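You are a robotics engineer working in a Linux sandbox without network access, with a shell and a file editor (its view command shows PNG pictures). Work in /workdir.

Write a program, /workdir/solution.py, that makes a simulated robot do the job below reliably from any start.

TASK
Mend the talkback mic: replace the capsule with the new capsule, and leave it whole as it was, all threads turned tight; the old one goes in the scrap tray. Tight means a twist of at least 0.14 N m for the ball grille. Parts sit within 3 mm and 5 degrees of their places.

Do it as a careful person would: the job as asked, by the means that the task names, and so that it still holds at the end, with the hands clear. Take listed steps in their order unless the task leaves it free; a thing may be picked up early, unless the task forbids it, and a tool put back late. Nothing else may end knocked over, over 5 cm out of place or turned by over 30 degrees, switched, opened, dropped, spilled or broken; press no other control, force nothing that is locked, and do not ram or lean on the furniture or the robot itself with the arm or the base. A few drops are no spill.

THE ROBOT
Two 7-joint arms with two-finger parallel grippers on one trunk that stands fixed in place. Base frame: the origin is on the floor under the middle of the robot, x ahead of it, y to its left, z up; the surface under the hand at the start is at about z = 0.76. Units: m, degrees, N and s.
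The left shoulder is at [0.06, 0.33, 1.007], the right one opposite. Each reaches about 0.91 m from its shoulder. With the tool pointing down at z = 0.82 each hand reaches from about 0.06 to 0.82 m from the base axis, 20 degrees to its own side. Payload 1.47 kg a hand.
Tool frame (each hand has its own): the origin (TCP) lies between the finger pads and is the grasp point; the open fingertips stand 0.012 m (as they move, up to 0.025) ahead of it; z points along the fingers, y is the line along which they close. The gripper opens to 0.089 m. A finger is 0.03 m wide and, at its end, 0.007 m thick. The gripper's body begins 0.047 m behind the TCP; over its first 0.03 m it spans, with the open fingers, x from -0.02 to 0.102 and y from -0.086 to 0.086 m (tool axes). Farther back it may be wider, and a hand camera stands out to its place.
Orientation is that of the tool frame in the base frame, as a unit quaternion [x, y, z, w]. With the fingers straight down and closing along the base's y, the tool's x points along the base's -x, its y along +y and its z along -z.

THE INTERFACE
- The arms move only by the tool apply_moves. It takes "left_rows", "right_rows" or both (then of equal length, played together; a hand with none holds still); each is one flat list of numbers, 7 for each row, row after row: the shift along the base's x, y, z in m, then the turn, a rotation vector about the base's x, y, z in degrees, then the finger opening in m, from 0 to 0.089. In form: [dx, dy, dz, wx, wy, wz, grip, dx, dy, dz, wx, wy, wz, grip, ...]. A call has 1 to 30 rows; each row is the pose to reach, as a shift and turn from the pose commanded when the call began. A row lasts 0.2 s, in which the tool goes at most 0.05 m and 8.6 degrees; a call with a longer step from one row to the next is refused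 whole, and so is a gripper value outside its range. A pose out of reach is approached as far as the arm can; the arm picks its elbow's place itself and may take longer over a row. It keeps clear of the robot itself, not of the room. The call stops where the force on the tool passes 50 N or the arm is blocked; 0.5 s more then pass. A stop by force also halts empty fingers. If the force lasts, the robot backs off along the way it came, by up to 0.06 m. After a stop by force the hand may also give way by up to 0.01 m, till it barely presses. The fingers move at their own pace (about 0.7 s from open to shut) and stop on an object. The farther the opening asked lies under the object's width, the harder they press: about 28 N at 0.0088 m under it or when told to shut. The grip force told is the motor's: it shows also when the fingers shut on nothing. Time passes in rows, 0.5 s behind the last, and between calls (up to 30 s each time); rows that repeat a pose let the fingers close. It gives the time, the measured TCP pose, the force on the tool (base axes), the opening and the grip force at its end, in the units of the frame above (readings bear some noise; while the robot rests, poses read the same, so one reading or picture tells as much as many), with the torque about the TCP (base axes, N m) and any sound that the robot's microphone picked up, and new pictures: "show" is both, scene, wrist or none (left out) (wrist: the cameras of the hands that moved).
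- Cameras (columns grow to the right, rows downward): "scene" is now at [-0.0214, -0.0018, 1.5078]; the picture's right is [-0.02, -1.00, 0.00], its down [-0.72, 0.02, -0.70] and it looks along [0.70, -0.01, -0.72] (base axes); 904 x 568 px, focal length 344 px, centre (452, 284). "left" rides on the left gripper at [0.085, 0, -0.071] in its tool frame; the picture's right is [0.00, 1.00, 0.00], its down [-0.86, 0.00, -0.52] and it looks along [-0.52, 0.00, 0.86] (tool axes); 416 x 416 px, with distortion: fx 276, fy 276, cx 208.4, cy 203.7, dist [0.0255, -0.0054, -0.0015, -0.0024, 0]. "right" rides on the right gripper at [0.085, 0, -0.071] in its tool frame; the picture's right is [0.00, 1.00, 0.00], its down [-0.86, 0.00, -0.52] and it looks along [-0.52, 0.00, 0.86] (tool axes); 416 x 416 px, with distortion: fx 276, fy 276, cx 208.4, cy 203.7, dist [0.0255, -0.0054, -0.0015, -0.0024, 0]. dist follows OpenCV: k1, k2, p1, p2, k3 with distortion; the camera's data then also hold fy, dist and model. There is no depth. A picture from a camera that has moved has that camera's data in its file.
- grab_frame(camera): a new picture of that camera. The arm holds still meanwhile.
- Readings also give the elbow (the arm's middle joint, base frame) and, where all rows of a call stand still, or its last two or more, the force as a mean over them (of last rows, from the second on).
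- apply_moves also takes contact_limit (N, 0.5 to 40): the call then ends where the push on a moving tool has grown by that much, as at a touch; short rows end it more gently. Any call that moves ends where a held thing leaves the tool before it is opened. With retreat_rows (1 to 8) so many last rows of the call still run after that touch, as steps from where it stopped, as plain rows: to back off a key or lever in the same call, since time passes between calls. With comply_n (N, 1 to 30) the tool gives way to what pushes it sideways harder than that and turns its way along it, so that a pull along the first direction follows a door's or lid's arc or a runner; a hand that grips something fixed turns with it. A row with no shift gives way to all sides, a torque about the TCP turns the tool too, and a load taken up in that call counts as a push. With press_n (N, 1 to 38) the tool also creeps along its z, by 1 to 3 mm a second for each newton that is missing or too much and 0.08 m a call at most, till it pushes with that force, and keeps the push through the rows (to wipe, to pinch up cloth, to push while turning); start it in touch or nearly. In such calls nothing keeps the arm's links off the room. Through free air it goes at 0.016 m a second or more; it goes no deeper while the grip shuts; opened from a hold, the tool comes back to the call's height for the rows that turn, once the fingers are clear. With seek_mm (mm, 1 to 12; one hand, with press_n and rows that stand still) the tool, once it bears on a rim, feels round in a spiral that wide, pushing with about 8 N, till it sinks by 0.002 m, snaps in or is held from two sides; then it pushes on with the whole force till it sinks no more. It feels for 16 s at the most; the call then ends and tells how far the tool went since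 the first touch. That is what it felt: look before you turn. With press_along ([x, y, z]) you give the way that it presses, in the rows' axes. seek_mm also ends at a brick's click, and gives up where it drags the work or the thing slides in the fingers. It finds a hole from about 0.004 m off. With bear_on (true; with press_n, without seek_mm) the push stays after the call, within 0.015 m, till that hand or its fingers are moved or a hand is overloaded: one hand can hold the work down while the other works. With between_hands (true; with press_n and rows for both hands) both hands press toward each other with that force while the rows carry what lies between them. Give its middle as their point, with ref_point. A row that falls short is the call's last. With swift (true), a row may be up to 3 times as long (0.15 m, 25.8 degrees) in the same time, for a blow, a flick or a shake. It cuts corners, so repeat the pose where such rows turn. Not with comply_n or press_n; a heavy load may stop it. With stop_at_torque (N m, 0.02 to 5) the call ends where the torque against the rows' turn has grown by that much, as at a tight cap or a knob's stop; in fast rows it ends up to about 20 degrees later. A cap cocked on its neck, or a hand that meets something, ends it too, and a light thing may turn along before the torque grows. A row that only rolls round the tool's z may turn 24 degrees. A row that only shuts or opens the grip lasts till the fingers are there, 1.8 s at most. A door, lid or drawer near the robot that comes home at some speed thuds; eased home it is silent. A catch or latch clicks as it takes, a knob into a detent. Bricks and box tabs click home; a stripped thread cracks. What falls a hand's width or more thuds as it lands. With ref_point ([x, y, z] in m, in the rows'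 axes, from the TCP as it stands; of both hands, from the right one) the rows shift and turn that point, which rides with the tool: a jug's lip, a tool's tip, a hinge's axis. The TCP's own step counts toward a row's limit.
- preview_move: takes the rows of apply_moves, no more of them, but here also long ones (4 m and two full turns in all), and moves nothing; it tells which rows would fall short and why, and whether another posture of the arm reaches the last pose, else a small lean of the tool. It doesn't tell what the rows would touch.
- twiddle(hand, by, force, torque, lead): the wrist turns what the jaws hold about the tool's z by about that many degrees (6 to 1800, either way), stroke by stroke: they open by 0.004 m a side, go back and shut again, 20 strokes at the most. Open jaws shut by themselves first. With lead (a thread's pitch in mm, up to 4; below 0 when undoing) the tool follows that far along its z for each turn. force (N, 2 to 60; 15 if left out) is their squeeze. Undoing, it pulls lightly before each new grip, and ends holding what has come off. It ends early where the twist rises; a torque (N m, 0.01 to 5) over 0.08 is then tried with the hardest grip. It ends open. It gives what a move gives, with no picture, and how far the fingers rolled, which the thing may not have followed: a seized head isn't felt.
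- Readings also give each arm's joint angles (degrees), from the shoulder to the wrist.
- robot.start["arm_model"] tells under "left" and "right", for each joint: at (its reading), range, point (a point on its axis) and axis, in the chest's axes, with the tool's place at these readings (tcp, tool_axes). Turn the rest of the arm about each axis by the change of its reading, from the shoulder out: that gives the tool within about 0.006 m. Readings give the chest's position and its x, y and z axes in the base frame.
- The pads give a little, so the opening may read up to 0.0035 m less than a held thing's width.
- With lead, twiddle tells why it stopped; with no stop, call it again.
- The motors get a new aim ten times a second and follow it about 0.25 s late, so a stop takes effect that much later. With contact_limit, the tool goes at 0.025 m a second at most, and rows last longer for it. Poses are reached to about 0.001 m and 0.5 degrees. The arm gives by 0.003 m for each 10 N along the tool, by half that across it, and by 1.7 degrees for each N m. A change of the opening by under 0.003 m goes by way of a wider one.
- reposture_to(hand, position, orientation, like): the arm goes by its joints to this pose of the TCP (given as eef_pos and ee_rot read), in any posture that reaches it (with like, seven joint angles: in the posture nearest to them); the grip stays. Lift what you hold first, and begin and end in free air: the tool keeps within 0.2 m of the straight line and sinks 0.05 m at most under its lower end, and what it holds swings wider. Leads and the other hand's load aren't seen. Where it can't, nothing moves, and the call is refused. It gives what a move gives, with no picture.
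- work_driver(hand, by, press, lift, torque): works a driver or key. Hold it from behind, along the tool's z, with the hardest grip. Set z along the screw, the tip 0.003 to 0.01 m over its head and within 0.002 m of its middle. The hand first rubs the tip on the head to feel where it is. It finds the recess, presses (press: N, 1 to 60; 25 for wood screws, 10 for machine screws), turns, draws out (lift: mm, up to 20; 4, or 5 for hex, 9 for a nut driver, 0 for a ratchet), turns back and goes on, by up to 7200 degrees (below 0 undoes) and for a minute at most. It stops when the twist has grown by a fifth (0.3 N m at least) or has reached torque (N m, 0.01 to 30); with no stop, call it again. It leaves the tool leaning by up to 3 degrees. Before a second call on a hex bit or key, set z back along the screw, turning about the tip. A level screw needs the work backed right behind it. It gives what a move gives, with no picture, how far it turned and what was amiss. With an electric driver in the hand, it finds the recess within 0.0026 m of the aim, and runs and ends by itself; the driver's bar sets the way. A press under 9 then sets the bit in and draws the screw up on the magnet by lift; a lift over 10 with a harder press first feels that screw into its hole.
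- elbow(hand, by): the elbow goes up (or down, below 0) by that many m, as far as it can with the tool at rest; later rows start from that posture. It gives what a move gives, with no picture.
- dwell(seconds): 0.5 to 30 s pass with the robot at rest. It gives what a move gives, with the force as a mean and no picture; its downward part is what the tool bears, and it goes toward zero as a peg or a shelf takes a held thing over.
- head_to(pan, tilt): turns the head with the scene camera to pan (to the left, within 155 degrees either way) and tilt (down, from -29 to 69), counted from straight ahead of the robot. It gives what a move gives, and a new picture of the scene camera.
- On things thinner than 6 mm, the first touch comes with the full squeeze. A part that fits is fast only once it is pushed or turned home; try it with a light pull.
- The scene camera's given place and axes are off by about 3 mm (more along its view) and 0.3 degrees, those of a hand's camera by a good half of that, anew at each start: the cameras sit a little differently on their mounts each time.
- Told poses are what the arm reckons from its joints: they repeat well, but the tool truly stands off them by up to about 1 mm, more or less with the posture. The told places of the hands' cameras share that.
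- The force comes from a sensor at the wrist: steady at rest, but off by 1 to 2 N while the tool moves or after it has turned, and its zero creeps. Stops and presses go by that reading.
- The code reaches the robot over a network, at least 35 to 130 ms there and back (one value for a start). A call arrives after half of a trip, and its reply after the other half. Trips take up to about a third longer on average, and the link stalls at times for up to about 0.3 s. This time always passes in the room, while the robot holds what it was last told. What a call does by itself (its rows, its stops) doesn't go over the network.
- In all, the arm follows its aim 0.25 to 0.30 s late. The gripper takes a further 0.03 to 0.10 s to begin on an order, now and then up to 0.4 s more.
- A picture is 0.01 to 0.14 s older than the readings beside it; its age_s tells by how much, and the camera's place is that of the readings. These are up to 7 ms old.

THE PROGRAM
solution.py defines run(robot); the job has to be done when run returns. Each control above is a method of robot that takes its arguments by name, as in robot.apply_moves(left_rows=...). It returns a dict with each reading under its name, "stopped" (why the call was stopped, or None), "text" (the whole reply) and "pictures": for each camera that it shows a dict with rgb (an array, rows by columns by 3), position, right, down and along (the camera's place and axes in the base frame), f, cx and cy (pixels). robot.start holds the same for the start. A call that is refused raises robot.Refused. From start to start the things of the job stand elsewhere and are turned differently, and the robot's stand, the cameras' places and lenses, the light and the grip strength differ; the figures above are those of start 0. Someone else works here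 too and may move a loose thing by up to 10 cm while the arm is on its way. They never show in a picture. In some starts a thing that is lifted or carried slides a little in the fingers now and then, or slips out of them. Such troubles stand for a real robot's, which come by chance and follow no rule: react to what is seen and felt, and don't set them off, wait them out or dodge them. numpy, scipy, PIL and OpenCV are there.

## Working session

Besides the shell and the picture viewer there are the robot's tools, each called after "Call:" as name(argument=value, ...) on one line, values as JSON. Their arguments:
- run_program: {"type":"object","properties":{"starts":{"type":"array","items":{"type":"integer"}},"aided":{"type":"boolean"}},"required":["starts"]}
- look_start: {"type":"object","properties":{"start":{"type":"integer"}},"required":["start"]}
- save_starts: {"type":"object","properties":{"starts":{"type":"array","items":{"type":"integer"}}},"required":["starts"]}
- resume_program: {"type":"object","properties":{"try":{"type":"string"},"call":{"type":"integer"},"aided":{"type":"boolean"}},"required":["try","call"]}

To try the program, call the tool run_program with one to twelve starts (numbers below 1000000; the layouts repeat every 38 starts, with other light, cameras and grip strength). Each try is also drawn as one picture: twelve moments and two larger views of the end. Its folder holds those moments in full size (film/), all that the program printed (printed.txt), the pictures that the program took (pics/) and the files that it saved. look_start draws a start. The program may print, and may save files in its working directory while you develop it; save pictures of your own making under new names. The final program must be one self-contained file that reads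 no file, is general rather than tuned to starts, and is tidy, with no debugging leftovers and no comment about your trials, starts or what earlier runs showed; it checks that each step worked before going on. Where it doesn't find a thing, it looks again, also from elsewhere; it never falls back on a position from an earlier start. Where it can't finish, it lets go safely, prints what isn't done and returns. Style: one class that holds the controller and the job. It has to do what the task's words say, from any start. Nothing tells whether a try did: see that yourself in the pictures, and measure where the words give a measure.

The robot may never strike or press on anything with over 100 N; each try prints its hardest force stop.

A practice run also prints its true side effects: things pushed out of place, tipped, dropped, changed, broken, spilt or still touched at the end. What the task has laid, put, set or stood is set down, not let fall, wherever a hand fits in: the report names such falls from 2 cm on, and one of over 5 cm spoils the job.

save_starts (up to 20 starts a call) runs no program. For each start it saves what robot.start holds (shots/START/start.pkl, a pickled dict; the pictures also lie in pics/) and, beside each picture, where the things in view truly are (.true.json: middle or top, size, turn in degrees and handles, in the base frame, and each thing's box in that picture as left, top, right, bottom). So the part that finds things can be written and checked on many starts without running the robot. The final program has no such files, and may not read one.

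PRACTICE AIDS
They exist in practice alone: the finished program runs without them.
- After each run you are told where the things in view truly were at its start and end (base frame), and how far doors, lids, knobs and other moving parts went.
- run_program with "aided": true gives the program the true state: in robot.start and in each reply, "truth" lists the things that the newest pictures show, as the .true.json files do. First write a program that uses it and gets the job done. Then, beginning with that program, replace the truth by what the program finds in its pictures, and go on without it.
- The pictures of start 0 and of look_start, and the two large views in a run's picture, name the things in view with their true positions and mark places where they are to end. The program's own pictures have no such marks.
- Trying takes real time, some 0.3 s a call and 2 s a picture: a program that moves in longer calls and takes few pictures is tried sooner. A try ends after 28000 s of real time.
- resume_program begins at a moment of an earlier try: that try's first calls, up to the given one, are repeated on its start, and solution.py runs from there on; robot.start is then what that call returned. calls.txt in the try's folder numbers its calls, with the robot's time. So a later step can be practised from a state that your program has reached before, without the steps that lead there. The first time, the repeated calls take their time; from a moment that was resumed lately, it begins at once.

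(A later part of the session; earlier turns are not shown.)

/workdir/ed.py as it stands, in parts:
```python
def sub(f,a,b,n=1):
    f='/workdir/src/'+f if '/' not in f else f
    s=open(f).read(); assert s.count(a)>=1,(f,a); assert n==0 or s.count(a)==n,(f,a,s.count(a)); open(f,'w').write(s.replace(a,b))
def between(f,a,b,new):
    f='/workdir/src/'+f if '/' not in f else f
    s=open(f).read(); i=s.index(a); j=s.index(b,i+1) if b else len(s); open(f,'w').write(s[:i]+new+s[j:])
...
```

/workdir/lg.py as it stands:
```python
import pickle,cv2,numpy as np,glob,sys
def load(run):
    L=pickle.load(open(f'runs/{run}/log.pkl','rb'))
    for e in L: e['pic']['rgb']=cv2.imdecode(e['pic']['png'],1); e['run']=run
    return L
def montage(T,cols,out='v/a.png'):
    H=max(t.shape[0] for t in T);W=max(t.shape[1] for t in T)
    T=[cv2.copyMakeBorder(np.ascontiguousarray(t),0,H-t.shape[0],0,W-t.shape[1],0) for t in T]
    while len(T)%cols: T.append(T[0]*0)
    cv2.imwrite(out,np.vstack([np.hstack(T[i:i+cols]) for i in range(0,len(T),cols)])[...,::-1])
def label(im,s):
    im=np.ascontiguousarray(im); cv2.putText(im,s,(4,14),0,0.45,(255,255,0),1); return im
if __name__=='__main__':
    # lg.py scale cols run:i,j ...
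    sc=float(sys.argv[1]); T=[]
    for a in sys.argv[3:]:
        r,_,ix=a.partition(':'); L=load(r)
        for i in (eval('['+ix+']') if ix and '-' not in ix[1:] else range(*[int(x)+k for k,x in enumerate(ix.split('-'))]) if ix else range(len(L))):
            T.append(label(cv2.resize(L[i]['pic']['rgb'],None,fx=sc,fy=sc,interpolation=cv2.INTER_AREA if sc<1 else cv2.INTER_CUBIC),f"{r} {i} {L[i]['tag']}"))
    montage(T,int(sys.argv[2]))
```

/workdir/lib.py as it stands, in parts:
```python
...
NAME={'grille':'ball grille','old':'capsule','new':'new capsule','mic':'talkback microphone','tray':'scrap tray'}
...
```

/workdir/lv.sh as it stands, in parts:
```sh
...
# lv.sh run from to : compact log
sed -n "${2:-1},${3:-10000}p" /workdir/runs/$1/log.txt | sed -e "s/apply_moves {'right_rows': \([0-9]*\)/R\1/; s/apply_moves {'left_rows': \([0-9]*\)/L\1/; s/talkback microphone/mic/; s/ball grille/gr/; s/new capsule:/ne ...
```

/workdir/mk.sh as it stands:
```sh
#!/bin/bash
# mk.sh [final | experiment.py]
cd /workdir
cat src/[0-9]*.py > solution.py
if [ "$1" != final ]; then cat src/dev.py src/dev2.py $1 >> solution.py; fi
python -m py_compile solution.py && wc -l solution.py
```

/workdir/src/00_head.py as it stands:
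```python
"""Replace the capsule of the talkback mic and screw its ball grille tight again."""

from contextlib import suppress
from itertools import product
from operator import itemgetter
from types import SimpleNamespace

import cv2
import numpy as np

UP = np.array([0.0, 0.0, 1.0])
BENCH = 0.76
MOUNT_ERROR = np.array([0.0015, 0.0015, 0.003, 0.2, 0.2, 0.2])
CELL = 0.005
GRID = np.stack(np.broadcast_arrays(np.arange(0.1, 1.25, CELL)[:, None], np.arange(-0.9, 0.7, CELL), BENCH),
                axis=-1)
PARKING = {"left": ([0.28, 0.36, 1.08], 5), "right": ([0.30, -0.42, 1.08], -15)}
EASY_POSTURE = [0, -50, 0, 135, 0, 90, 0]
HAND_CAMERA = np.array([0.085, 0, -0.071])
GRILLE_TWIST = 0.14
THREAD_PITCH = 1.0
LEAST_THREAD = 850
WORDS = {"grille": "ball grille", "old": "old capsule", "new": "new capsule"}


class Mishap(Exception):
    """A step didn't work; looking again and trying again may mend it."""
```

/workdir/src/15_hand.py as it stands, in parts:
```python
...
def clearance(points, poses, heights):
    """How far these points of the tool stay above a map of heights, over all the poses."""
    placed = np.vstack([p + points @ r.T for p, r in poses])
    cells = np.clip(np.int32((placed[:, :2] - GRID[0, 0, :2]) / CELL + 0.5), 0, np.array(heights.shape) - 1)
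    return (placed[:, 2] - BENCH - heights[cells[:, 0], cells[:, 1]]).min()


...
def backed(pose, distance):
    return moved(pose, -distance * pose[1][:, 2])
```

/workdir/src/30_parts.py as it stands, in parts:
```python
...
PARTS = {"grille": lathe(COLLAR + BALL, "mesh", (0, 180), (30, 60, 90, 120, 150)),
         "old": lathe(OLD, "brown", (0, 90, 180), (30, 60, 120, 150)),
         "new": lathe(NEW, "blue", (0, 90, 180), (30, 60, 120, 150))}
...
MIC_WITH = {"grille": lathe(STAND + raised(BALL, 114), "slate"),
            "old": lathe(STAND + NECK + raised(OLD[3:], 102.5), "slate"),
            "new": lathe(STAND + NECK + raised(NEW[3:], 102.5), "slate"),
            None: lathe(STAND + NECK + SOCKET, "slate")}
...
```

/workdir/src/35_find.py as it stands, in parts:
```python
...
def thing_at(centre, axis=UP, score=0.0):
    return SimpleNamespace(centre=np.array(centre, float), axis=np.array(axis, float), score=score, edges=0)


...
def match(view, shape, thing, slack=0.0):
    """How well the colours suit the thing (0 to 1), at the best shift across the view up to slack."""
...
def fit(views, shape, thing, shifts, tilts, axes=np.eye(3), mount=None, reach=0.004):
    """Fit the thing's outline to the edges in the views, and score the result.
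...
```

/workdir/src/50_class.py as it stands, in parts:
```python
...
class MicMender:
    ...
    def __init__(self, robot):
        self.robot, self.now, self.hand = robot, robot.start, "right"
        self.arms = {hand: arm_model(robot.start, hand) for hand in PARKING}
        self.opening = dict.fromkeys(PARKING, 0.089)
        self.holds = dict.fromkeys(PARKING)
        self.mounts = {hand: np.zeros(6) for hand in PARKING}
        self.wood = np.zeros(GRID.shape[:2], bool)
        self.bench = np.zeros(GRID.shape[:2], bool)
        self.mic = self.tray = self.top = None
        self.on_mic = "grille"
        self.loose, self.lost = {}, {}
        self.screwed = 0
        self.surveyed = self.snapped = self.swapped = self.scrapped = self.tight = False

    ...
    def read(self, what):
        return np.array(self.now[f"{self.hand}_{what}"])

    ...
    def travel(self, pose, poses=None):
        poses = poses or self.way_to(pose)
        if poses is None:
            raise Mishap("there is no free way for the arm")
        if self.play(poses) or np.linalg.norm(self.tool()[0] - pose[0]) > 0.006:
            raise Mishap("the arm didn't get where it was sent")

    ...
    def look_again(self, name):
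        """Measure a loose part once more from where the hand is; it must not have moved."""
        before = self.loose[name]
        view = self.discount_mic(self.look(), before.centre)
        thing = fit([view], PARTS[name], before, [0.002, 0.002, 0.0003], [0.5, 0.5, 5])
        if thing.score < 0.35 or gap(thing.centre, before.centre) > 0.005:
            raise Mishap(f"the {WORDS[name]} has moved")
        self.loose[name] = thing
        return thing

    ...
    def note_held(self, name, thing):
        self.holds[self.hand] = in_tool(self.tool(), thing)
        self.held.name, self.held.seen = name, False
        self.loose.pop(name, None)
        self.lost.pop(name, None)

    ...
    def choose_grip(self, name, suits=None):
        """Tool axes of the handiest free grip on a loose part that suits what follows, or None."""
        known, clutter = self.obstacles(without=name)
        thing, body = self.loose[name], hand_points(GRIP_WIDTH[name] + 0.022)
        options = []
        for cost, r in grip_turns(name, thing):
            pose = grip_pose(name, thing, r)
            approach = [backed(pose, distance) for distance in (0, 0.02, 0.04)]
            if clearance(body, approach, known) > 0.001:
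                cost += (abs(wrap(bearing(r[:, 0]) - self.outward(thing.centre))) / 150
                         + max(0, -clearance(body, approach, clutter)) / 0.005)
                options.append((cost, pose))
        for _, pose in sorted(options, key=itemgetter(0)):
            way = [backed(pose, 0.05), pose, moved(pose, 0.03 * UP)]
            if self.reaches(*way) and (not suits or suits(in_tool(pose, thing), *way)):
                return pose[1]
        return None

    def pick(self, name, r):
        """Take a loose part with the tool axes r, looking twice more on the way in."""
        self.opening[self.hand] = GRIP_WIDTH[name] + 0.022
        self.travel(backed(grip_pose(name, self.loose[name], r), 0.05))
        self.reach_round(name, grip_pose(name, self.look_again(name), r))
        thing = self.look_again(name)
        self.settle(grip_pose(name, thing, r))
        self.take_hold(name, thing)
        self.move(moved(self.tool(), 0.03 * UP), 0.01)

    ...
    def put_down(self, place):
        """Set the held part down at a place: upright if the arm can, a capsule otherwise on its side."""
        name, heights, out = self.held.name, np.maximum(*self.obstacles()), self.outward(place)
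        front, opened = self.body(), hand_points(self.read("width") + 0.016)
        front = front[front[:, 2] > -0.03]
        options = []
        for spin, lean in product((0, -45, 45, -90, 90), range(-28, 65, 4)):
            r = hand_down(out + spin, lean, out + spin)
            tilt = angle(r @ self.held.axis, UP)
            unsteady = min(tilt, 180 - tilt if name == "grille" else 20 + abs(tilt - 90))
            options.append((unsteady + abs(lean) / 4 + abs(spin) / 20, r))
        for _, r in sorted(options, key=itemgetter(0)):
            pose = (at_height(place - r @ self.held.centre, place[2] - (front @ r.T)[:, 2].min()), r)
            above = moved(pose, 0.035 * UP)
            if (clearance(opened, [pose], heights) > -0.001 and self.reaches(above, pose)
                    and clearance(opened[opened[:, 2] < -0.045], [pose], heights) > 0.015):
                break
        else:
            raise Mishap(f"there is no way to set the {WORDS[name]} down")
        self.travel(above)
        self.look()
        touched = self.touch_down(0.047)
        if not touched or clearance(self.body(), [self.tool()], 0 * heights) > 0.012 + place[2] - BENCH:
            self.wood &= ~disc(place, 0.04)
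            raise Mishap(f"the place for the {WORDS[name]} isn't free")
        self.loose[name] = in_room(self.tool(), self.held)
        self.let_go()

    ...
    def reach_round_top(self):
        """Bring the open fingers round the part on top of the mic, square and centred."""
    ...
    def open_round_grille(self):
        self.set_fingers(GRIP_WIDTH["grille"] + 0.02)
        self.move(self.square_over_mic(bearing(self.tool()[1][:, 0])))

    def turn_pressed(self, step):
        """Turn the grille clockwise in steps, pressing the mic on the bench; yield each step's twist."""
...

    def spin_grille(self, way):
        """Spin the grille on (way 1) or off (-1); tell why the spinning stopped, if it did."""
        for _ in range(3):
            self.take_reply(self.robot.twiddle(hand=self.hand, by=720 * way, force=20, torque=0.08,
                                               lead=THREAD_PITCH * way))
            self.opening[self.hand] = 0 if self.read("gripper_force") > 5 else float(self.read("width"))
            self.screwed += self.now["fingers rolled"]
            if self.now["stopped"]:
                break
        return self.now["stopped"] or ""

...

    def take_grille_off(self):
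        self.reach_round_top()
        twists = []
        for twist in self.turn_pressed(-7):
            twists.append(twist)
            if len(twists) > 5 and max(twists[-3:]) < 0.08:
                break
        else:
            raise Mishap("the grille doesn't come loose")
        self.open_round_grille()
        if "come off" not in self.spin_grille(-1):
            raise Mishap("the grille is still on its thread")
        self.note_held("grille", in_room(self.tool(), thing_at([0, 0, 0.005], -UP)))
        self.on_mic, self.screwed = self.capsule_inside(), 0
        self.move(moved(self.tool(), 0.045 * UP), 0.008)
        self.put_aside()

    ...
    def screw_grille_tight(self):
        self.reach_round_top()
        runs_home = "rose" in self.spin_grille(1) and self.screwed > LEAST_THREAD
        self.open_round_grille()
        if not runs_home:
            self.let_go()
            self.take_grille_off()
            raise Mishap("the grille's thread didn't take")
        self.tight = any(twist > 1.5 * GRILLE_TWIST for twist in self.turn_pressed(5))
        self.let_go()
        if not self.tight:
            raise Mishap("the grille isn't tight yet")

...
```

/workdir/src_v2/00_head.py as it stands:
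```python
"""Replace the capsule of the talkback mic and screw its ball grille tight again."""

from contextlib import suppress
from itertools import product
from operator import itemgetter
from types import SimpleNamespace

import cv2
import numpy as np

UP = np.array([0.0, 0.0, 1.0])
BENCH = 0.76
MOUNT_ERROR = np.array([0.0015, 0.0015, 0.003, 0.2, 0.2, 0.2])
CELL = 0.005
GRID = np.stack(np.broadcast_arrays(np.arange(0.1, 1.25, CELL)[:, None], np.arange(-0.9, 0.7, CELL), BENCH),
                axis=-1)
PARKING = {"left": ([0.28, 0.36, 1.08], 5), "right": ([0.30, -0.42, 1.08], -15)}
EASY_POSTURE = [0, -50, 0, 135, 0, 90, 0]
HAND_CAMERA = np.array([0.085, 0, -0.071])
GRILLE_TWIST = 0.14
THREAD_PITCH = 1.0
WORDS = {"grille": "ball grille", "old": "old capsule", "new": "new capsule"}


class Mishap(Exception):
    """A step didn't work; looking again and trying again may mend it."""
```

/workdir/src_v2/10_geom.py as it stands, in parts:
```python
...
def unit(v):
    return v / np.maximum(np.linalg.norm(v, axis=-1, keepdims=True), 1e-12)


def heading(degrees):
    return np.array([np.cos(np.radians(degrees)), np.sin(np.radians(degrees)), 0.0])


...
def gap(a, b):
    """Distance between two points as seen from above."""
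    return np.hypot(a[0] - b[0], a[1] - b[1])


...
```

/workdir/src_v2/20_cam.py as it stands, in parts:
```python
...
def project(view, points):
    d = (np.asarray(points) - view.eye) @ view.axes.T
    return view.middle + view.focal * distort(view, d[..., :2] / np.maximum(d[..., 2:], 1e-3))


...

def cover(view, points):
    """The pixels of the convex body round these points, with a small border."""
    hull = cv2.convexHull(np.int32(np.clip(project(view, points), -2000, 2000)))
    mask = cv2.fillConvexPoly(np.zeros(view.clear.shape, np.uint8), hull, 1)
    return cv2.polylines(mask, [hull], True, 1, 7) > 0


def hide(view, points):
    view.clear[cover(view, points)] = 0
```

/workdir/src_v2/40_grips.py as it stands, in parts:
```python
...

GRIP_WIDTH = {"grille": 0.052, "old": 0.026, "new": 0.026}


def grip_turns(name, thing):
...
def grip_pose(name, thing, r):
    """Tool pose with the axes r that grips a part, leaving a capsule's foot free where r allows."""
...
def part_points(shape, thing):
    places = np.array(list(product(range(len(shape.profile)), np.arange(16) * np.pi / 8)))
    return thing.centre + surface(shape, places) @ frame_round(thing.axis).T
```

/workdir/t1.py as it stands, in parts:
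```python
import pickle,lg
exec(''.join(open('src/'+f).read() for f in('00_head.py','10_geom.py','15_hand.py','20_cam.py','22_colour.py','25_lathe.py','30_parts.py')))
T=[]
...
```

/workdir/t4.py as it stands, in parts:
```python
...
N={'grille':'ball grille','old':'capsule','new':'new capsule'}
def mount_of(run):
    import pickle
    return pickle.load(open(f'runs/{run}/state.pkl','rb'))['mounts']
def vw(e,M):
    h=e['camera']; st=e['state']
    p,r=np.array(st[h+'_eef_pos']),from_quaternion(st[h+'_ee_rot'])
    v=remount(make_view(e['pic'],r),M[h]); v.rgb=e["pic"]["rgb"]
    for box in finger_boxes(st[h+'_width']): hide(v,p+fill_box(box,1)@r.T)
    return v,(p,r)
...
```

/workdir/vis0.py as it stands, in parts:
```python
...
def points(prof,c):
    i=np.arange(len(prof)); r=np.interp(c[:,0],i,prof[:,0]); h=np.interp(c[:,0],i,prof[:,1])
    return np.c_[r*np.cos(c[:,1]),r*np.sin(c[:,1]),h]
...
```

View /workdir/v/a.png

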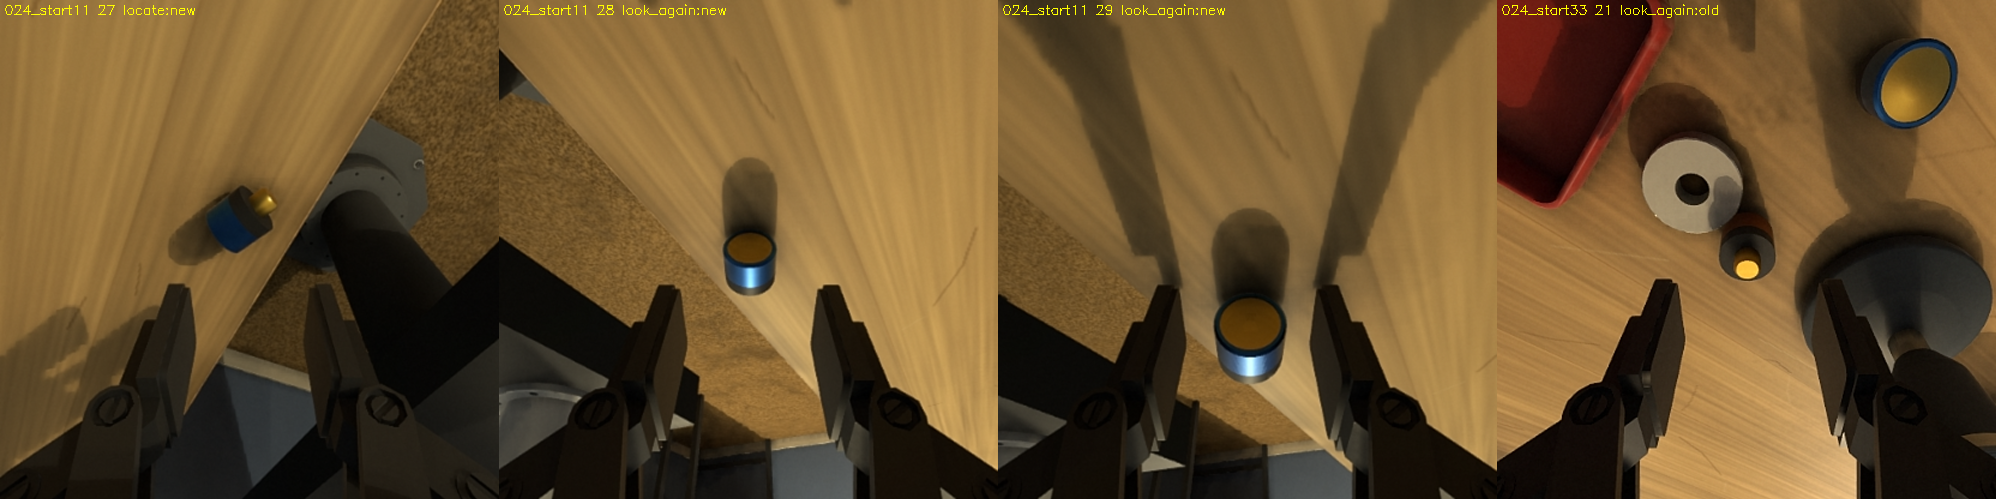

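```bash
cd /workdir && cat lib.py | head -40; sed -n 1,30p t6.py; cat ed.py; cat mkexp.py
```

```text
import pickle,lg,glob,time,sys
exec(''.join(open(f).read() for f in sorted(glob.glob('src/[0-4]*.py'))))
np.set_printoptions(precision=4,suppress=True,linewidth=170)
NAME={'grille':'ball grille','old':'capsule','new':'new capsule','mic':'talkback microphone','tray':'scrap tray'}
def view_of(e,mount=np.zeros(6)):
    c=e.get('camera','right'); st=e['state']
    if c=='scene': return make_view(e['pic'])
    R=from_quaternion(st[c+'_ee_rot']); v=remount(make_view(e['pic'],R),mount)
    for b in finger_boxes(st[c+'_width']): hide(v,st[c+'_eef_pos']+fill_box(b,1)@R.T)
    return v
def truth(L,k):
    for e in L:
        for t in e['truth'] or []:
            if t['name']==NAME[k] and 'centre' in t: return t
    import json
    for t in json.load(open(f"shots/{int(L[0]['run'].split('start')[1])%38}/pics/000_scene.true.json"))['things']:
        if t['name']==NAME[k] and 'centre' in t: return t
def overlay(v,shape,th,size=300,text=''):
    F=frame_round(th.axis); uv=project(v,th.centre+surface(shape,outline(shape,(v.eye-th.centre)@F)[0])@F.T)
    u0=(uv.min(0)+uv.max(0))/2; sc=0.7*size/np.ptp(uv,axis=0).max(); A=np.array([[sc,0,size/2-sc*u0[0]],[0,sc,size/2-sc*u0[1]]])
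    im=cv2.warpAffine(np.clip(v.rgb*1.4,0,255).astype(np.uint8),A,(size,size),flags=cv2.INTER_CUBIC)
    for u in uv@A[:,:2].T+A[:,2]: cv2.circle(im,tuple(np.round(u).astype(int)),1,(0,255,0),-1)
    return lg.label(im,text)
def desc(t,ref=None):
    return f"[{(t.centre-ref)*1000 if ref is not None else t.centre} ax{np.round(t.axis,2)} s{t.score:.2f} e{getattr(t,'edges',0):.2f} c{getattr(t,'colours',0):.2f}]"
from t4 import *
import pickle,itertools
def disc_mic(view,name,mic,on):
    points = part_points(MIC_WITH[on], mic); low = points[:, 2] < BENCH + 0.03
    hide(view, points[~low])
    if name == "grille": hide(view, points[low])
    view.materials["ground"][cover(view, points[low])] = 1
    return view
if __name__=='__main__':
    run='018_start8'; L=load(run); M=mount_of(run); S=pickle.load(open(f'runs/{run}/state.pkl','rb')); sh=PARTS['grille']
    V={}
    for i in (28,29,30,36,37,40,41,42,43,44):
        v=disc_mic(vw(L[i],M)[0],'grille',S['mic'],'new'); t0=time.time(); f=spot(v,sh,on_level(v,v.middle,0.78),0.25); V[i]=v
        print(i,' | '.join(d(x) for x in f[:2]),f'{time.time()-t0:.1f}s')
    c=np.array([0.588,-0.124,0.786])
    for a,b in((29,41),(29,43),(41,44),(43,44)):
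        t0=time.time(); vs=[V[a],V[b]]; print(a,b,d(pin_down(vs,sh,[spot(v,sh,c,0.04) for v in vs])),time.time()-t0)
    for run,ix,name in (('018_start8',[8],'grille'),('018_start15',[28,29,30],'grille'),('017_start3',[6,25,26,27],'grille'),('017_start3',[17,18,19],'new')):
        L=load(run); M=mount_of(run)
        for i in ix:
            v,pose=vw(L[i],M); t0=time.time(); t=fit_held(v,PARTS[name],in_room(pose,thing_at([0,0,0.005 if name=='grille' else 0.021],-UP)),pose[1])
            print(run,i,tr(L[i],name)['centre'],tr(L[i],name)['tilt'],d(t),f'{time.time()-t0:.1f}s')
def sub(f,a,b,n=1):
    f='/workdir/src/'+f if '/' not in f else f
    s=open(f).read(); assert s.count(a)>=1,(f,a); assert n==0 or s.count(a)==n,(f,a,s.count(a)); open(f,'w').write(s.replace(a,b))
def between(f,a,b,new):
    f='/workdir/src/'+f if '/' not in f else f
    s=open(f).read(); i=s.index(a); j=s.index(b,i+1) if b else len(s); open(f,'w').write(s[:i]+new+s[j:])
C='50_class.py'
import sys,pickle,zlib,base64,subprocess
# mkexp.py run 'python body'
S=pickle.load(open(f'runs/{sys.argv[1]}/state.pkl','rb'))
S={k:S[k] for k in('arms','mounts','wood','bench','mic','tray','surveyed') if k in S}
blob=base64.b64encode(zlib.compress(pickle.dumps(S))).decode()
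body=open(sys.argv[2]).read() if sys.argv[2].endswith('.py') else sys.argv[2]
open('exp.py','w').write(f'''
def experiment(m):
    import zlib,base64
    vars(m).update(_pickle.loads(zlib.decompress(base64.b64decode("{blob}"))))
    for h in PARKING: m.opening[h]=0 if m.now[h+"_gripper_force"]>5 else float(m.now[h+"_width"])
    say=m.robot.say
'''+''.join('    '+l+'\n' for l in body.split('\n')))
subprocess.run(['./mk.sh','exp.py'])
```

```bash
cd /workdir && sed -n 1,22p t4.py | cut -c1-220; cat > t13.py <<'E'
from t4 import *
import re
# look_again pictures: fit at the true pose, and at places 1..8 cm off (as if the part had been moved)
rng=np.random.default_rng(0); P=[];N=[]
for run in sorted(glob.glob('runs/02[1-4]_start*')):
    run=run[5:]; 
    try: L=load(run); M=mount_of(run)
    except Exception as e: continue
    txt=open(f'runs/{run}/log.txt').read().split('\n'); last=None
    for i,l in enumerate(txt):
        m=re.match(r'\s+(locate|look_again) c=\[(.*?)\] a=\[(.*?)\]',l)
        if m: last=thing_at(eval(m[2]),unit(np.array(eval(m[3]))))
        m=re.match(r'#\d+ pic (\d+) right look_again:(\w+)',l)
        if m and last:
            e=L[int(m[1])]; name=m[2]; v=vw(e,M)[0]; t=[x for x in e['truth'] or [] if x['name']==NAME[name] and 'centre' in x]
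            f=fit([v],PARTS[name],last,[0.002,0.002,0.0003],[0.5,0.5,5])
            ok=t and gap(t[0]['centre'],last.centre)<0.004
            (P if ok else N).append((f.edges,getattr(f,'colours',0),f.score,run,m[1],name,gap(f.centre,last.centre)))
            if ok:
                g=thing_at(last.centre+heading(rng.uniform(0,360))*rng.uniform(0.008,0.03),last.axis)
                f=fit([v],PARTS[name],g,[0.002,0.002,0.0003],[0.5,0.5,5])
                if gap(f.centre,g.centre)<0.005: N.append((f.edges,getattr(f,'colours',0),f.score,run,m[1],name+'*',0))
fmt=lambda r:f"e{r[0]:.2f} c{r[1]:.2f} s{r[2]:.2f} {r[3]}:{r[4]} {r[5]} {r[6]*1000:.1f}"
print(len(P),len(N))
print('true, lowest score'); [print(' ',fmt(r)) for r in sorted(P,key=lambda r:r[2])[:12]]
print('true, lowest edges'); [print(' ',fmt(r)) for r in sorted(P)[:6]]
print('false, highest edges'); [print(' ',fmt(r)) for r in sorted(N)[::-1][:10]]
E
python t13.py
```

```text
from lib import *
from lg import load
import sys,time,re
N={'grille':'ball grille','old':'capsule','new':'new capsule'}
def mount_of(run):
    import pickle
    return pickle.load(open(f'runs/{run}/state.pkl','rb'))['mounts']
def vw(e,M):
    h=e['camera']; st=e['state']
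    p,r=np.array(st[h+'_eef_pos']),from_quaternion(st[h+'_ee_rot'])
    v=remount(make_view(e['pic'],r),M[h]); v.rgb=e["pic"]["rgb"]
    for box in finger_boxes(st[h+'_width']): hide(v,p+fill_box(box,1)@r.T)
    return v,(p,r)
def tr(e,name):
    for t in e['truth'] or []:
        if t['name']==N[name] and 'centre' in t: return t
def d(t): return f"c={np.round(t.centre,4)} tilt={angle(t.axis,UP):.0f} b={bearing(t.axis):.0f} s={t.score:.2f} e={t.edges:.2f}"
if __name__=='__main__':
    run,name=sys.argv[1:3]; L=load(run); M=mount_of(run)
    for i in eval(sys.argv[3]):
        e=L[i]; v,pose=vw(e,M); t=tr(e,name); t0=time.time()
        c=on_level(v,v.middle,0.78)
243 224
true, lowest score
  e0.78 c0.48 s0.37 023_start22:26 grille 0.2
  e0.95 c0.40 s0.38 024_start11:39 new 0.4
  e0.97 c0.41 s0.40 024_start11:44 new 0.5
  e0.78 c0.51 s0.40 023_start33:23 old 0.4
  e0.74 c0.58 s0.43 024_start22:26 grille 0.1
  e1.00 c0.45 s0.45 024_start30:33 new 0.4
  e0.93 c0.50 s0.46 024_start11:43 new 0.4
  e0.84 c0.56 s0.47 023_start33:24 old 0.2
  e0.99 c0.47 s0.47 024_start11:49 new 0.1
  e0.98 c0.48 s0.47 024_start11:29 new 0.4
  e0.99 c0.48 s0.47 024_start11:34 new 0.6
  e0.97 c0.52 s0.50 023_start28:21 new 0.3
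true, lowest edges
  e0.74 c0.58 s0.43 024_start22:26 grille 0.1
  e0.77 c0.85 s0.66 021_start9:29 new 0.3
  e0.78 c0.48 s0.37 023_start22:26 grille 0.2
  e0.78 c0.51 s0.40 023_start33:23 old 0.4
  e0.80 c0.83 s0.66 023_start19:32 grille 0.7
  e0.83 c0.76 s0.63 022_start21:26 grille 0.4
false, highest edges
  e0.55 c0.23 s0.13 024_start28:19 new* 0.0
  e0.47 c0.29 s0.14 022_start35:18 new* 0.0
  e0.47 c0.27 s0.13 023_start32:19 new* 0.0
  e0.46 c0.31 s0.14 024_start11:39 new* 0.0
  e0.45 c0.28 s0.12 022_start11:19 new* 0.0
  e0.43 c0.25 s0.11 024_start1:18 new* 0.0
  e0.41 c0.17 s0.07 023_start25:57 new* 0.0
  e0.41 c0.79 s0.32 021_start10:25 grille* 0.0
  e0.40 c0.17 s0.07 024_start11:28 new* 0.0
  e0.39 c0.30 s0.12 023_start25:68 new* 0.0
```

```bash
cd /workdir && cat > t14.py <<'E'
from t4 import *
run='024_start11'; L=load(run); M=mount_of(run); S=pickle.load(open(f'runs/{run}/state.pkl','rb'))
for i in (28,29):
    v=vw(L[i],M)[0]; pts=part_points(MIC_WITH[None],S['mic']); d_=(pts-v.eye)@v.axes.T
    low=pts[:,2]<0.79
    print(i,'depth',d_[:,2].min(),d_[:,2].max(),'covered',cover(v,pts[~low]).mean(),cover(v,pts[low]).mean())
E
python t14.py
```

```text
28 depth 0.036809834436511694 0.1516508335052248 covered 0.0 0.0
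29 depth -0.0039018692339701368 0.11094753884829439 covered 1.0 0.0
```

```bash
cd /workdir && python - <<'E'
from ed import *
between('20_cam.py','def cover(view','def hide(','''def cover(view, points):
    """The pixels of the convex body round these points, with a small border."""
    mask = np.zeros(view.clear.shape, np.uint8)
    ahead = points[unit(points - view.eye) @ view.axes[2] > 0.2]
    if len(ahead):
        hull = cv2.convexHull(np.int32(project(view, ahead)))
        cv2.polylines(cv2.fillConvexPoly(mask, hull, 1), [hull], True, 1, 7)
    return mask > 0


''')
sub(C,"if thing.score < 0.35 or gap(thing.centre, before.centre) > 0.005:","if thing.edges < 0.6 or gap(thing.centre, before.centre) > 0.005:")
# set-down tilts
sub('40_grips.py','GRIP_WIDTH = {"grille": 0.052, "old": 0.026, "new": 0.026}\n','''GRIP_WIDTH = {"grille": 0.052, "old": 0.026, "new": 0.026}
COST_OF_RESTING_TILT = {"grille": {0: 0, 180: 0}, "old": {0: 0, 90: 20, 180: 0}, "new": {0: 0, 90: 20}}
''')
sub(C,'''            unsteady = min(tilt, 180 - tilt if name == "grille" else 20 + abs(tilt - 90))
''','''            unsteady = min(abs(tilt - rest) + cost for rest, cost in COST_OF_RESTING_TILT[name].items())
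''')
# grips that were tried
sub(C,"        self.loose, self.lost = {}, {}\n","        self.loose, self.lost, self.grips_tried = {}, {}, []\n")
sub(C,'''                         + max(0, -clearance(body, approach, clutter)) / 0.005)
''','''                         + max(0, -clearance(body, approach, clutter)) / 0.005
                         + sum(4 * (r[:, 1] @ tried[:, 1]) ** 4
                               for p, tried in self.grips_tried if gap(p, thing.centre) < 0.01))
''')
sub(C,'''        """Tool axes of the handiest free grip on a loose part that suits what follows, or None."""''','''        """Tool axes of the handiest free, untried grip on a loose part that suits what follows, or None."""''')
sub(C,'''        self.opening[self.hand] = GRIP_WIDTH[name] + 0.022
        self.travel(backed(grip_pose(name, self.loose[name], r), 0.05))
''','''        self.grips_tried.append((self.loose[name].centre, r))
        self.opening[self.hand] = GRIP_WIDTH[name] + 0.022
        self.travel(backed(grip_pose(name, self.loose[name], r), 0.05))
''')
# loosen only what is screwed on
between(C,'    def take_grille_off(self):','        self.note_held("grille", in_room','''    def take_grille_off(self):
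        self.reach_round_top()
        if self.screwed > 60:
            self.loosen_grille()
        if "come off" not in self.spin_grille(-1):
            raise Mishap("the grille is still on its thread")
''')
sub(C,'''    def spin_grille(self, way):''','''    def loosen_grille(self):
        """Turn the grille back until it runs freely."""
        twists = []
        for twist in islice(self.turn_pressed(-7), 10):
            twists.append(twist)
            if len(twists) > 5 and max(twists[-3:]) < 0.08:
                break
        self.open_round_grille()

    def spin_grille(self, way):''')
sub('00_head.py',"from itertools import product","from itertools import islice, product")
sub('00_head.py',"LEAST_THREAD = 850","THREAD_TURN = 1020")
sub(C,"self.screwed > LEAST_THREAD","self.screwed > 0.83 * THREAD_TURN")
sub(C,"        self.screwed = 0\n        self.surveyed","        self.screwed = THREAD_TURN\n        self.surveyed")
E
cat > injs.py <<'E'
E
python - <<'E'
s=open('/workdir/inj.py').read()
open('/workdir/inj_a.py','w').write(s+"\nINJ_SET=dict(name='grille',phase=False,rows=3)\n")
E
./mk.sh inj_a.py; grep -n "twiddle" runs/024_start6/log.txt | cut -c1-600
```

```text
1612 solution.py
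40:#29 twiddle {'hand': 'right', 'by': -720, 'force': 20, 'torque': 0.08, 'lead': -1.0} t=125.1 p=[0.5849, -0.0297, 0.8775] F=[-0.04, -0.06, -0.1] T=[0.01, 0.0, 0.02] w=0.0648 g=0.1 J=[14, 32, 21, 90, -14, 60, -34] ['fingers rolled: -720.0', 'strokes: 6']
41:#30 twiddle {'hand': 'right', 'by': -720, 'force': 20, 'torque': 0.08, 'lead': -1.0} t=147.2 p=[0.5846, -0.0294, 0.8837] F=[0.2, -0.1, -0.7] T=[0.05, 0.12, 0.04] w=0.052 g=27.3 J=[-4, 38, 44, 89, -29, 64, -166] ['fingers rolled: -320.0', 'strokes: 3', 'stopped: it has come off its thread and is still held']
182:#116 twiddle {'hand': 'right', 'by': 720, 'force': 20, 'torque': 0.08, 'lead': 1.0} t=330.7 p=[0.5855, -0.0296, 0.8787] F=[-0.02, -0.11, -0.11] T=[0.04, 0.01, -0.01] w=0.0644 g=0.1 J=[19, 32, 14, 89, -9, 61, 6] ['fingers rolled: 720.0', 'strokes: 6']
183:#117 twiddle {'hand': 'right', 'by': 720, 'force': 20, 'torque': 0.08, 'lead': 1.0} t=358.2 p=[0.5853, -0.03, 0.878] F=[0.05, -0.06, -0.1] T=[0.03, -0.03, 0.01] w=0.0648 g=0.0 J=[34, 31, -4, 89, 2, 60, 99] ['fingers rolled: 289.0', 'strokes: 4', 'stopped: the twist at the wrist rose to the torque asked for']
```

Call:
run_program(starts=[3,7,12], aided=true)

```text
start 3: the program ran to its end; ended at 308 s after 98 calls; force stops 0; side effects: none; picture: runs/025_start3/film.png
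truly, at the start (base frame, m): new capsule middle [0.696, -0.123, 0.775], turned 35.0 degrees; ball grille middle [0.585, -0.08, 0.874], turned -90.0 degrees; scrap tray top [0.575, 0.145, 0.764], turned -88.0 degrees; talkback microphone middle [0.585, -0.08, 0.808], turned -90.0 degrees; scrap tray middle [0.575, 0.145, 0.772], turned -88.0 degrees; capsule holder middle [0.575, 0.035, 0.766], turned -90.0 degrees
truly, at the end (base frame, m): new capsule middle [0.696, -0.123, 0.775], turned 35.0 degrees; ball grille middle [0.586, -0.082, 0.877], turned -65.0 degrees; scrap tray top [0.575, 0.145, 0.764], turned -88.0 degrees
truly, parts that move: heat knob turns from 0 (shut) to 270 (open) degrees: 0 at the start, 0 to 0 on the way, 0 at the end; left spring contact slides from 0 (shut) to 5 (open) mm: -0 at the start, -0 to -0 on the way, -0 at the end; soldering station switch turns from -12 (shut) to 12 (open) degrees: -12 at the start, -12 to -12 on the way, -12 at the end; right spring contact slides from 0 (shut) to 5 (open) mm: -0 at the start, -0 to -0 on the way, -0 at the end
test drop: grille False 3
Setback: the ball grille slipped out of the fingers.
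Setback: the grille is still on its thread.
Setback: the grille is still on its thread.
Setback: the grille is still on its thread.
Setback: the grille is still on its thread.
Setback: the grille is still on its thread.
Not done: the new capsule isn't fast in the mic; the ball grille isn't screwed tight over it; the old capsule isn't in the scrap tray.

start 7: the program ran to its end; ended at 324 s after 98 calls; force stops 0; side effects: none; picture: runs/025_start7/film.png
truly, at the start (base frame, m): new capsule middle [0.551, -0.058, 0.775], turned -74.0 degrees; ball grille middle [0.635, -0.13, 0.874], turned -90.0 degrees; scrap tray top [0.625, 0.095, 0.764], turned -88.0 degrees; scrap tray middle [0.625, 0.095, 0.772], turned -88.0 degrees; capsule holder middle [0.625, -0.015, 0.766], turned -90.0 degrees; pliers middle [0.674, 0.326, 0.768], turned -62.0 degrees; tool drawer middle [0.48, 0.085, 0.623], slid to 0.0 (shut 0.0, open 0.32); talkback microphone middle [0.635, -0.13, 0.808], turned -90.0 degrees
truly, at the end (base frame, m): new capsule middle [0.551, -0.058, 0.775], turned -74.0 degrees; ball grille middle [0.634, -0.132, 0.877], turned 123.0 degrees; scrap tray top [0.625, 0.095, 0.764], turned -88.0 degrees
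truly, parts that move: tool drawer slides from 0 (shut) to 320 (open) mm: 0 at the start, 0 to 0 on the way, 0 at the end; heat knob turns from 0 (shut) to 270 (open) degrees: 0 at the start, 0 to 0 on the way, 0 at the end; soldering station switch turns from -12 (shut) to 12 (open) degrees: -12 at the start, -12 to -12 on the way, -12 at the end; left spring contact slides from 0 (shut) to 5 (open) mm: -0 at the start, -0 to -0 on the way, -0 at the end
test drop: grille False 3
Setback: the ball grille slipped out of the fingers.
Setback: the grille is still on its thread.
Setback: the grille is still on its thread.
Setback: the grille is still on its thread.
Setback: the grille is still on its thread.
Setback: the grille is still on its thread.
Not done: the new capsule isn't fast in the mic; the ball grille isn't screwed tight over it; the old capsule isn't in the scrap tray.

start 12: the program ran to its end; ended at 329 s after 99 calls; force stops 0; side effects: none; picture: runs/025_start12/film.png
truly, at the start (base frame, m): new capsule middle [0.732, -0.033, 0.775], turned -177.0 degrees; ball grille middle [0.685, -0.13, 0.874], turned -90.0 degrees; scrap tray top [0.675, 0.095, 0.764], turned -88.0 degrees; scrap tray middle [0.675, 0.095, 0.772], turned -88.0 degrees; capsule holder middle [0.675, -0.015, 0.766], turned -90.0 degrees; pliers middle [0.724, 0.325, 0.768], turned -62.0 degrees; talkback microphone middle [0.685, -0.13, 0.808], turned -90.0 degrees
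truly, at the end (base frame, m): new capsule middle [0.732, -0.033, 0.775], turned -177.0 degrees; ball grille middle [0.685, -0.134, 0.877], turned 106.0 degrees; scrap tray top [0.675, 0.095, 0.764], turned -88.0 degrees
truly, parts that move: heat knob turns from 0 (shut) to 270 (open) degrees: 0 at the start, 0 to 0 on the way, 0 at the end; left spring contact slides from 0 (shut) to 5 (open) mm: -0 at the start, -0 to -0 on the way, -0 at the end; soldering station switch turns from -12 (shut) to 12 (open) degrees: -12 at the start, -12 to -12 on the way, -12 at the end
test drop: grille False 3
Setback: the ball grille slipped out of the fingers.
Setback: the grille is still on its thread.
Setback: the grille is still on its thread.
Setback: the grille is still on its thread.
Setback: the grille is still on its thread.
Setback: the grille is still on its thread.
Not done: the new capsule isn't fast in the mic; the ball grille isn't screwed tight over it; the old capsule isn't in the scrap tray.
```

```bash
cd /workdir && for s in 3 7 12; do echo == $s; grep -E "twiddle|check_mic new|check_mic gr|pic.*inspect_mic" runs/025_start$s/log.txt | sed -e "s/talkback microphone/mic/; s/ball grille/gr/; s/{'hand.*lead': -1.0}//; s/J=\[[^]]*\]//" | cut -c1-260 | sed -n 5,22p; done
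```

```text
== 3
#30 twiddle  t=121.4 p=[0.5855, -0.0806, 0.879] F=[-0.89, -0.59, -0.13] T=[0.09, -0.13, 0.0] w=0.0648 g=0.1  ['fingers rolled: -720.0', 'strokes: 6']
#31 twiddle  t=143.2 p=[0.5857, -0.0808, 0.885] F=[-7.4, -3.1, -1.8] T=[0.48, -1.09, 0.01] w=0.0521 g=27.7  ['fingers rolled: -320.0', 'strokes: 3', 'stopped: it has come off its thread and is still held']
#41 pic 8 right inspect_mic new capsule:[0.696, -0.123, 0.775]/35.0/0 gr:[0.585, -0.08, 0.877]/-80.0/0 mic:[0.585, -0.08, 0.808]/-90.0/0
#43 pic 9 right check_mic new capsule:[0.696, -0.123, 0.775]/35.0/0 gr:[0.585, -0.08, 0.877]/-80.0/0 mic:[0.585, -0.08, 0.808]/-90.0/0
#46 pic 10 right check_mic new capsule:[0.696, -0.123, 0.775]/35.0/0 gr:[0.585, -0.08, 0.877]/-80.0/0 mic:[0.585, -0.08, 0.808]/-90.0/0
#47 twiddle  t=183.3 p=[0.5851, -0.0814, 0.8808] F=[-0.1, -0.36, -0.05] T=[0.06, 0.0, 0.0] w=0.0744 g=0.0  ['fingers rolled: -1.0', 'strokes: 2', 'stopped: the twist at the wrist rose to the torque asked for']
#52 pic 11 right inspect_mic new capsule:[0.696, -0.123, 0.775]/35.0/0 gr:[0.585, -0.081, 0.877]/-76.0/0 mic:[0.585, -0.081, 0.808]/-84.0/0
#54 pic 12 right check_mic new capsule:[0.696, -0.123, 0.775]/35.0/0 gr:[0.585, -0.081, 0.877]/-76.0/0 mic:[0.585, -0.081, 0.808]/-84.0/0
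#57 pic 13 right check_mic new capsule:[0.696, -0.123, 0.775]/35.0/0 gr:[0.585, -0.081, 0.877]/-76.0/0 mic:[0.585, -0.081, 0.808]/-84.0/0
#59 twiddle  t=211.7 p=[0.585, -0.0825, 0.8813] F=[-0.05, -0.02, -0.19] T=[-0.03, 0.0, -0.01] w=0.0635 g=0.1  ['fingers rolled: -2.0', 'strokes: 2', 'stopped: the twist at the wrist rose to the torque asked for']
#64 pic 14 right inspect_mic new capsule:[0.696, -0.123, 0.775]/35.0/0 gr:[0.585, -0.081, 0.877]/-70.0/0 mic:[0.585, -0.081, 0.808]/-77.0/0
#66 pic 15 right check_mic new capsule:[0.696, -0.123, 0.775]/35.0/0 gr:[0.585, -0.081, 0.877]/-70.0/0 mic:[0.585, -0.081, 0.808]/-77.0/0
#69 pic 16 right check_mic new capsule:[0.696, -0.123, 0.775]/35.0/0 gr:[0.585, -0.081, 0.877]/-70.0/0 mic:[0.585, -0.081, 0.808]/-77.0/0
#71 twiddle  t=241.7 p=[0.5856, -0.0827, 0.8817] F=[0.21, -0.21, 0.07] T=[0.02, 0.0, -0.01] w=0.0645 g=0.0  ['fingers rolled: -8.0', 'strokes: 2', 'stopped: the twist at the wrist rose to the torque asked for']
#76 pic 17 right inspect_mic new capsule:[0.696, -0.123, 0.775]/35.0/0 gr:[0.586, -0.082, 0.877]/-68.0/0 mic:[0.586, -0.082, 0.808]/-75.0/0
#78 pic 18 right check_mic new capsule:[0.696, -0.123, 0.775]/35.0/0 gr:[0.586, -0.082, 0.877]/-68.0/0 mic:[0.586, -0.082, 0.808]/-75.0/0
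#81 pic 19 right check_mic new capsule:[0.696, -0.123, 0.775]/35.0/0 gr:[0.586, -0.082, 0.877]/-68.0/0 mic:[0.586, -0.082, 0.808]/-75.0/0
#83 twiddle  t=271.7 p=[0.5857, -0.0827, 0.8817] F=[-0.29, -0.04, -0.07] T=[0.01, -0.03, -0.01] w=0.0645 g=0.0  ['fingers rolled: -8.0', 'strokes: 2', 'stopped: the twist at the wrist rose to the torque asked for']
== 7
#30 twiddle  t=123.5 p=[0.6351, -0.1296, 0.8783] F=[-0.07, -0.21, -0.04] T=[0.02, 0.0, -0.01] w=0.0636 g=0.1  ['fingers rolled: -720.0', 'strokes: 6']
#31 twiddle  t=160.2 p=[0.6345, -0.1299, 0.8858] F=[0.0, 0.0, -0.8] T=[0.0, 0.0, -0.01] w=0.0508 g=27.5  ['fingers rolled: -490.0', 'strokes: 4', 'stopped: it has come off its thread and is still held']
#41 pic 8 right inspect_mic new capsule:[0.551, -0.058, 0.775]/-74.0/0 gr:[0.635, -0.13, 0.877]/86.0/0 mic:[0.635, -0.13, 0.808]/-90.0/0
#43 pic 9 right check_mic new capsule:[0.551, -0.058, 0.775]/-74.0/0 gr:[0.635, -0.13, 0.877]/86.0/0 mic:[0.635, -0.13, 0.808]/-90.0/0
#46 pic 10 right check_mic new capsule:[0.551, -0.058, 0.775]/-74.0/0 gr:[0.635, -0.13, 0.877]/86.0/0 mic:[0.635, -0.13, 0.808]/-90.0/0
#48 twiddle  t=199.8 p=[0.635, -0.1303, 0.8795] F=[-0.15, -0.03, -0.14] T=[0.01, -0.03, 0.0] w=0.0645 g=0.1  ['fingers rolled: -2.0', 'strokes: 2', 'stopped: the twist at the wrist rose to the torque asked for']
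#53 pic 11 right inspect_mic new capsule:[0.551, -0.058, 0.775]/-74.0/0 gr:[0.635, -0.131, 0.877]/98.0/0 mic:[0.635, -0.131, 0.808]/-80.0/0
#55 pic 12 right check_mic new capsule:[0.551, -0.058, 0.775]/-74.0/0 gr:[0.635, -0.131, 0.877]/98.0/0 mic:[0.635, -0.131, 0.808]/-80.0/0
#58 pic 13 right check_mic new capsule:[0.551, -0.058, 0.775]/-74.0/0 gr:[0.635, -0.131, 0.877]/98.0/0 mic:[0.635, -0.131, 0.808]/-80.0/0
#60 twiddle  t=229.5 p=[0.635, -0.1303, 0.8789] F=[0.01, 0.0, -0.21] T=[0.01, -0.04, -0.02] w=0.0757 g=0.1  ['fingers rolled: -8.0', 'strokes: 2', 'stopped: the twist at the wrist rose to the torque asked for']
#65 pic 14 right inspect_mic new capsule:[0.551, -0.058, 0.775]/-74.0/0 gr:[0.635, -0.131, 0.877]/107.0/0 mic:[0.635, -0.131, 0.808]/-72.0/0
#67 pic 15 right check_mic new capsule:[0.551, -0.058, 0.775]/-74.0/0 gr:[0.635, -0.131, 0.877]/107.0/0 mic:[0.635, -0.131, 0.808]/-72.0/0
#70 pic 16 right check_mic new capsule:[0.551, -0.058, 0.775]/-74.0/0 gr:[0.635, -0.131, 0.877]/107.0/0 mic:[0.635, -0.131, 0.808]/-72.0/0
#72 twiddle  t=258.9 p=[0.6351, -0.1302, 0.8802] F=[-0.05, 0.0, -0.19] T=[-0.01, 0.01, 0.01] w=0.0651 g=0.0  ['fingers rolled: -2.0', 'strokes: 2', 'stopped: the twist at the wrist rose to the torque asked for']
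#77 pic 17 right inspect_mic new capsule:[0.551, -0.058, 0.775]/-74.0/0 gr:[0.635, -0.131, 0.877]/108.0/0 mic:[0.635, -0.131, 0.808]/-70.0/0
#79 pic 18 right check_mic new capsule:[0.551, -0.058, 0.775]/-74.0/0 gr:[0.635, -0.131, 0.877]/108.0/0 mic:[0.635, -0.131, 0.808]/-70.0/0
#82 pic 19 right check_mic new capsule:[0.551, -0.058, 0.775]/-74.0/0 gr:[0.635, -0.131, 0.877]/108.0/0 mic:[0.635, -0.131, 0.808]/-70.0/0
#83 twiddle  t=287.2 p=[0.6341, -0.1309, 0.8801] F=[-0.01, 0.08, 0.06] T=[0.0, 0.02, -0.01] w=0.0656 g=0.1  ['fingers rolled: -2.0', 'strokes: 2', 'stopped: the twist at the wrist rose to the torque asked for']
== 12
#30 twiddle  t=123.1 p=[0.6859, -0.1312, 0.8772] F=[-0.12, 0.18, -0.29] T=[-0.02, -0.04, 0.01] w=0.0757 g=0.1  ['fingers rolled: -720.0', 'strokes: 6']
#31 twiddle  t=160.6 p=[0.6851, -0.131, 0.8836] F=[-0.1, 0.3, -0.7] T=[-0.09, -0.15, 0.03] w=0.0504 g=27.9  ['fingers rolled: -490.0', 'strokes: 4', 'stopped: it has come off its thread and is still held']
#41 pic 8 right inspect_mic new capsule:[0.732, -0.033, 0.775]/-177.0/0 gr:[0.685, -0.131, 0.877]/86.0/0 mic:[0.685, -0.131, 0.808]/-89.0/0
#43 pic 9 right check_mic new capsule:[0.732, -0.033, 0.775]/-177.0/0 gr:[0.685, -0.131, 0.877]/86.0/0 mic:[0.685, -0.131, 0.808]/-89.0/0
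#46 pic 10 right check_mic new capsule:[0.732, -0.033, 0.775]/-177.0/0 gr:[0.685, -0.131, 0.877]/86.0/0 mic:[0.685, -0.131, 0.808]/-89.0/0
#48 twiddle  t=200.9 p=[0.6856, -0.1317, 0.8806] F=[0.2, 0.11, 0.0] T=[0.01, 0.03, 0.0] w=0.0645 g=0.1  ['fingers rolled: -2.0', 'strokes: 2', 'stopped: the twist at the wrist rose to the torque asked for']
#53 pic 11 right inspect_mic new capsule:[0.732, -0.033, 0.775]/-177.0/0 gr:[0.685, -0.131, 0.877]/93.0/0 mic:[0.685, -0.131, 0.808]/-81.0/0
#55 pic 12 right check_mic new capsule:[0.732, -0.033, 0.775]/-177.0/0 gr:[0.685, -0.131, 0.877]/93.0/0 mic:[0.685, -0.131, 0.808]/-81.0/0
#58 pic 13 right check_mic new capsule:[0.732, -0.033, 0.775]/-177.0/0 gr:[0.685, -0.131, 0.877]/93.0/0 mic:[0.685, -0.131, 0.808]/-81.0/0
#60 twiddle  t=231.2 p=[0.6863, -0.134, 0.8824] F=[-0.05, 0.03, -0.1] T=[-0.02, -0.01, 0.0] w=0.0744 g=0.0  ['fingers rolled: -9.0', 'strokes: 2', 'stopped: the twist at the wrist rose to the torque asked for']
#65 pic 14 right inspect_mic new capsule:[0.732, -0.033, 0.775]/-177.0/0 gr:[0.686, -0.133, 0.877]/104.0/0 mic:[0.686, -0.133, 0.808]/-71.0/0
#67 pic 15 right check_mic new capsule:[0.732, -0.033, 0.775]/-177.0/0 gr:[0.686, -0.133, 0.877]/104.0/0 mic:[0.686, -0.133, 0.808]/-71.0/0
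#70 pic 16 right check_mic new capsule:[0.732, -0.033, 0.775]/-177.0/0 gr:[0.686, -0.133, 0.877]/104.0/0 mic:[0.686, -0.133, 0.808]/-71.0/0
#72 twiddle  t=261.9 p=[0.6872, -0.1335, 0.8828] F=[-0.07, -0.11, 0.05] T=[0.03, 0.0, 0.0] w=0.0649 g=0.1  ['fingers rolled: -2.0', 'strokes: 2', 'stopped: the twist at the wrist rose to the torque asked for']
#77 pic 17 right inspect_mic new capsule:[0.732, -0.033, 0.775]/-177.0/0 gr:[0.686, -0.133, 0.877]/104.0/0 mic:[0.686, -0.133, 0.808]/-70.0/0
#79 pic 18 right check_mic new capsule:[0.732, -0.033, 0.775]/-177.0/0 gr:[0.686, -0.133, 0.877]/104.0/0 mic:[0.686, -0.133, 0.808]/-70.0/0
#82 pic 19 right check_mic new capsule:[0.732, -0.033, 0.775]/-177.0/0 gr:[0.686, -0.133, 0.877]/104.0/0 mic:[0.686, -0.133, 0.808]/-70.0/0
#84 twiddle  t=291.8 p=[0.6868, -0.1335, 0.8844] F=[-0.01, 0.12, -0.1] T=[-0.02, 0.01, -0.01] w=0.0649 g=0.0  ['fingers rolled: -2.0', 'strokes: 2', 'stopped: the twist at the wrist rose to the torque asked for']
```

```bash
cd /workdir && python mkexp.py 025_start3 'm.on_mic="grille"
m.close_on("grille")
for k in range(8):
    m.move(moved(m.tool(),0.002*UP)); m.robot.grab_frame(camera="right")
m.move(moved(m.tool(),0.02*UP)); m.robot.grab_frame(camera="right")'
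```

```text
1600 solution.py
```

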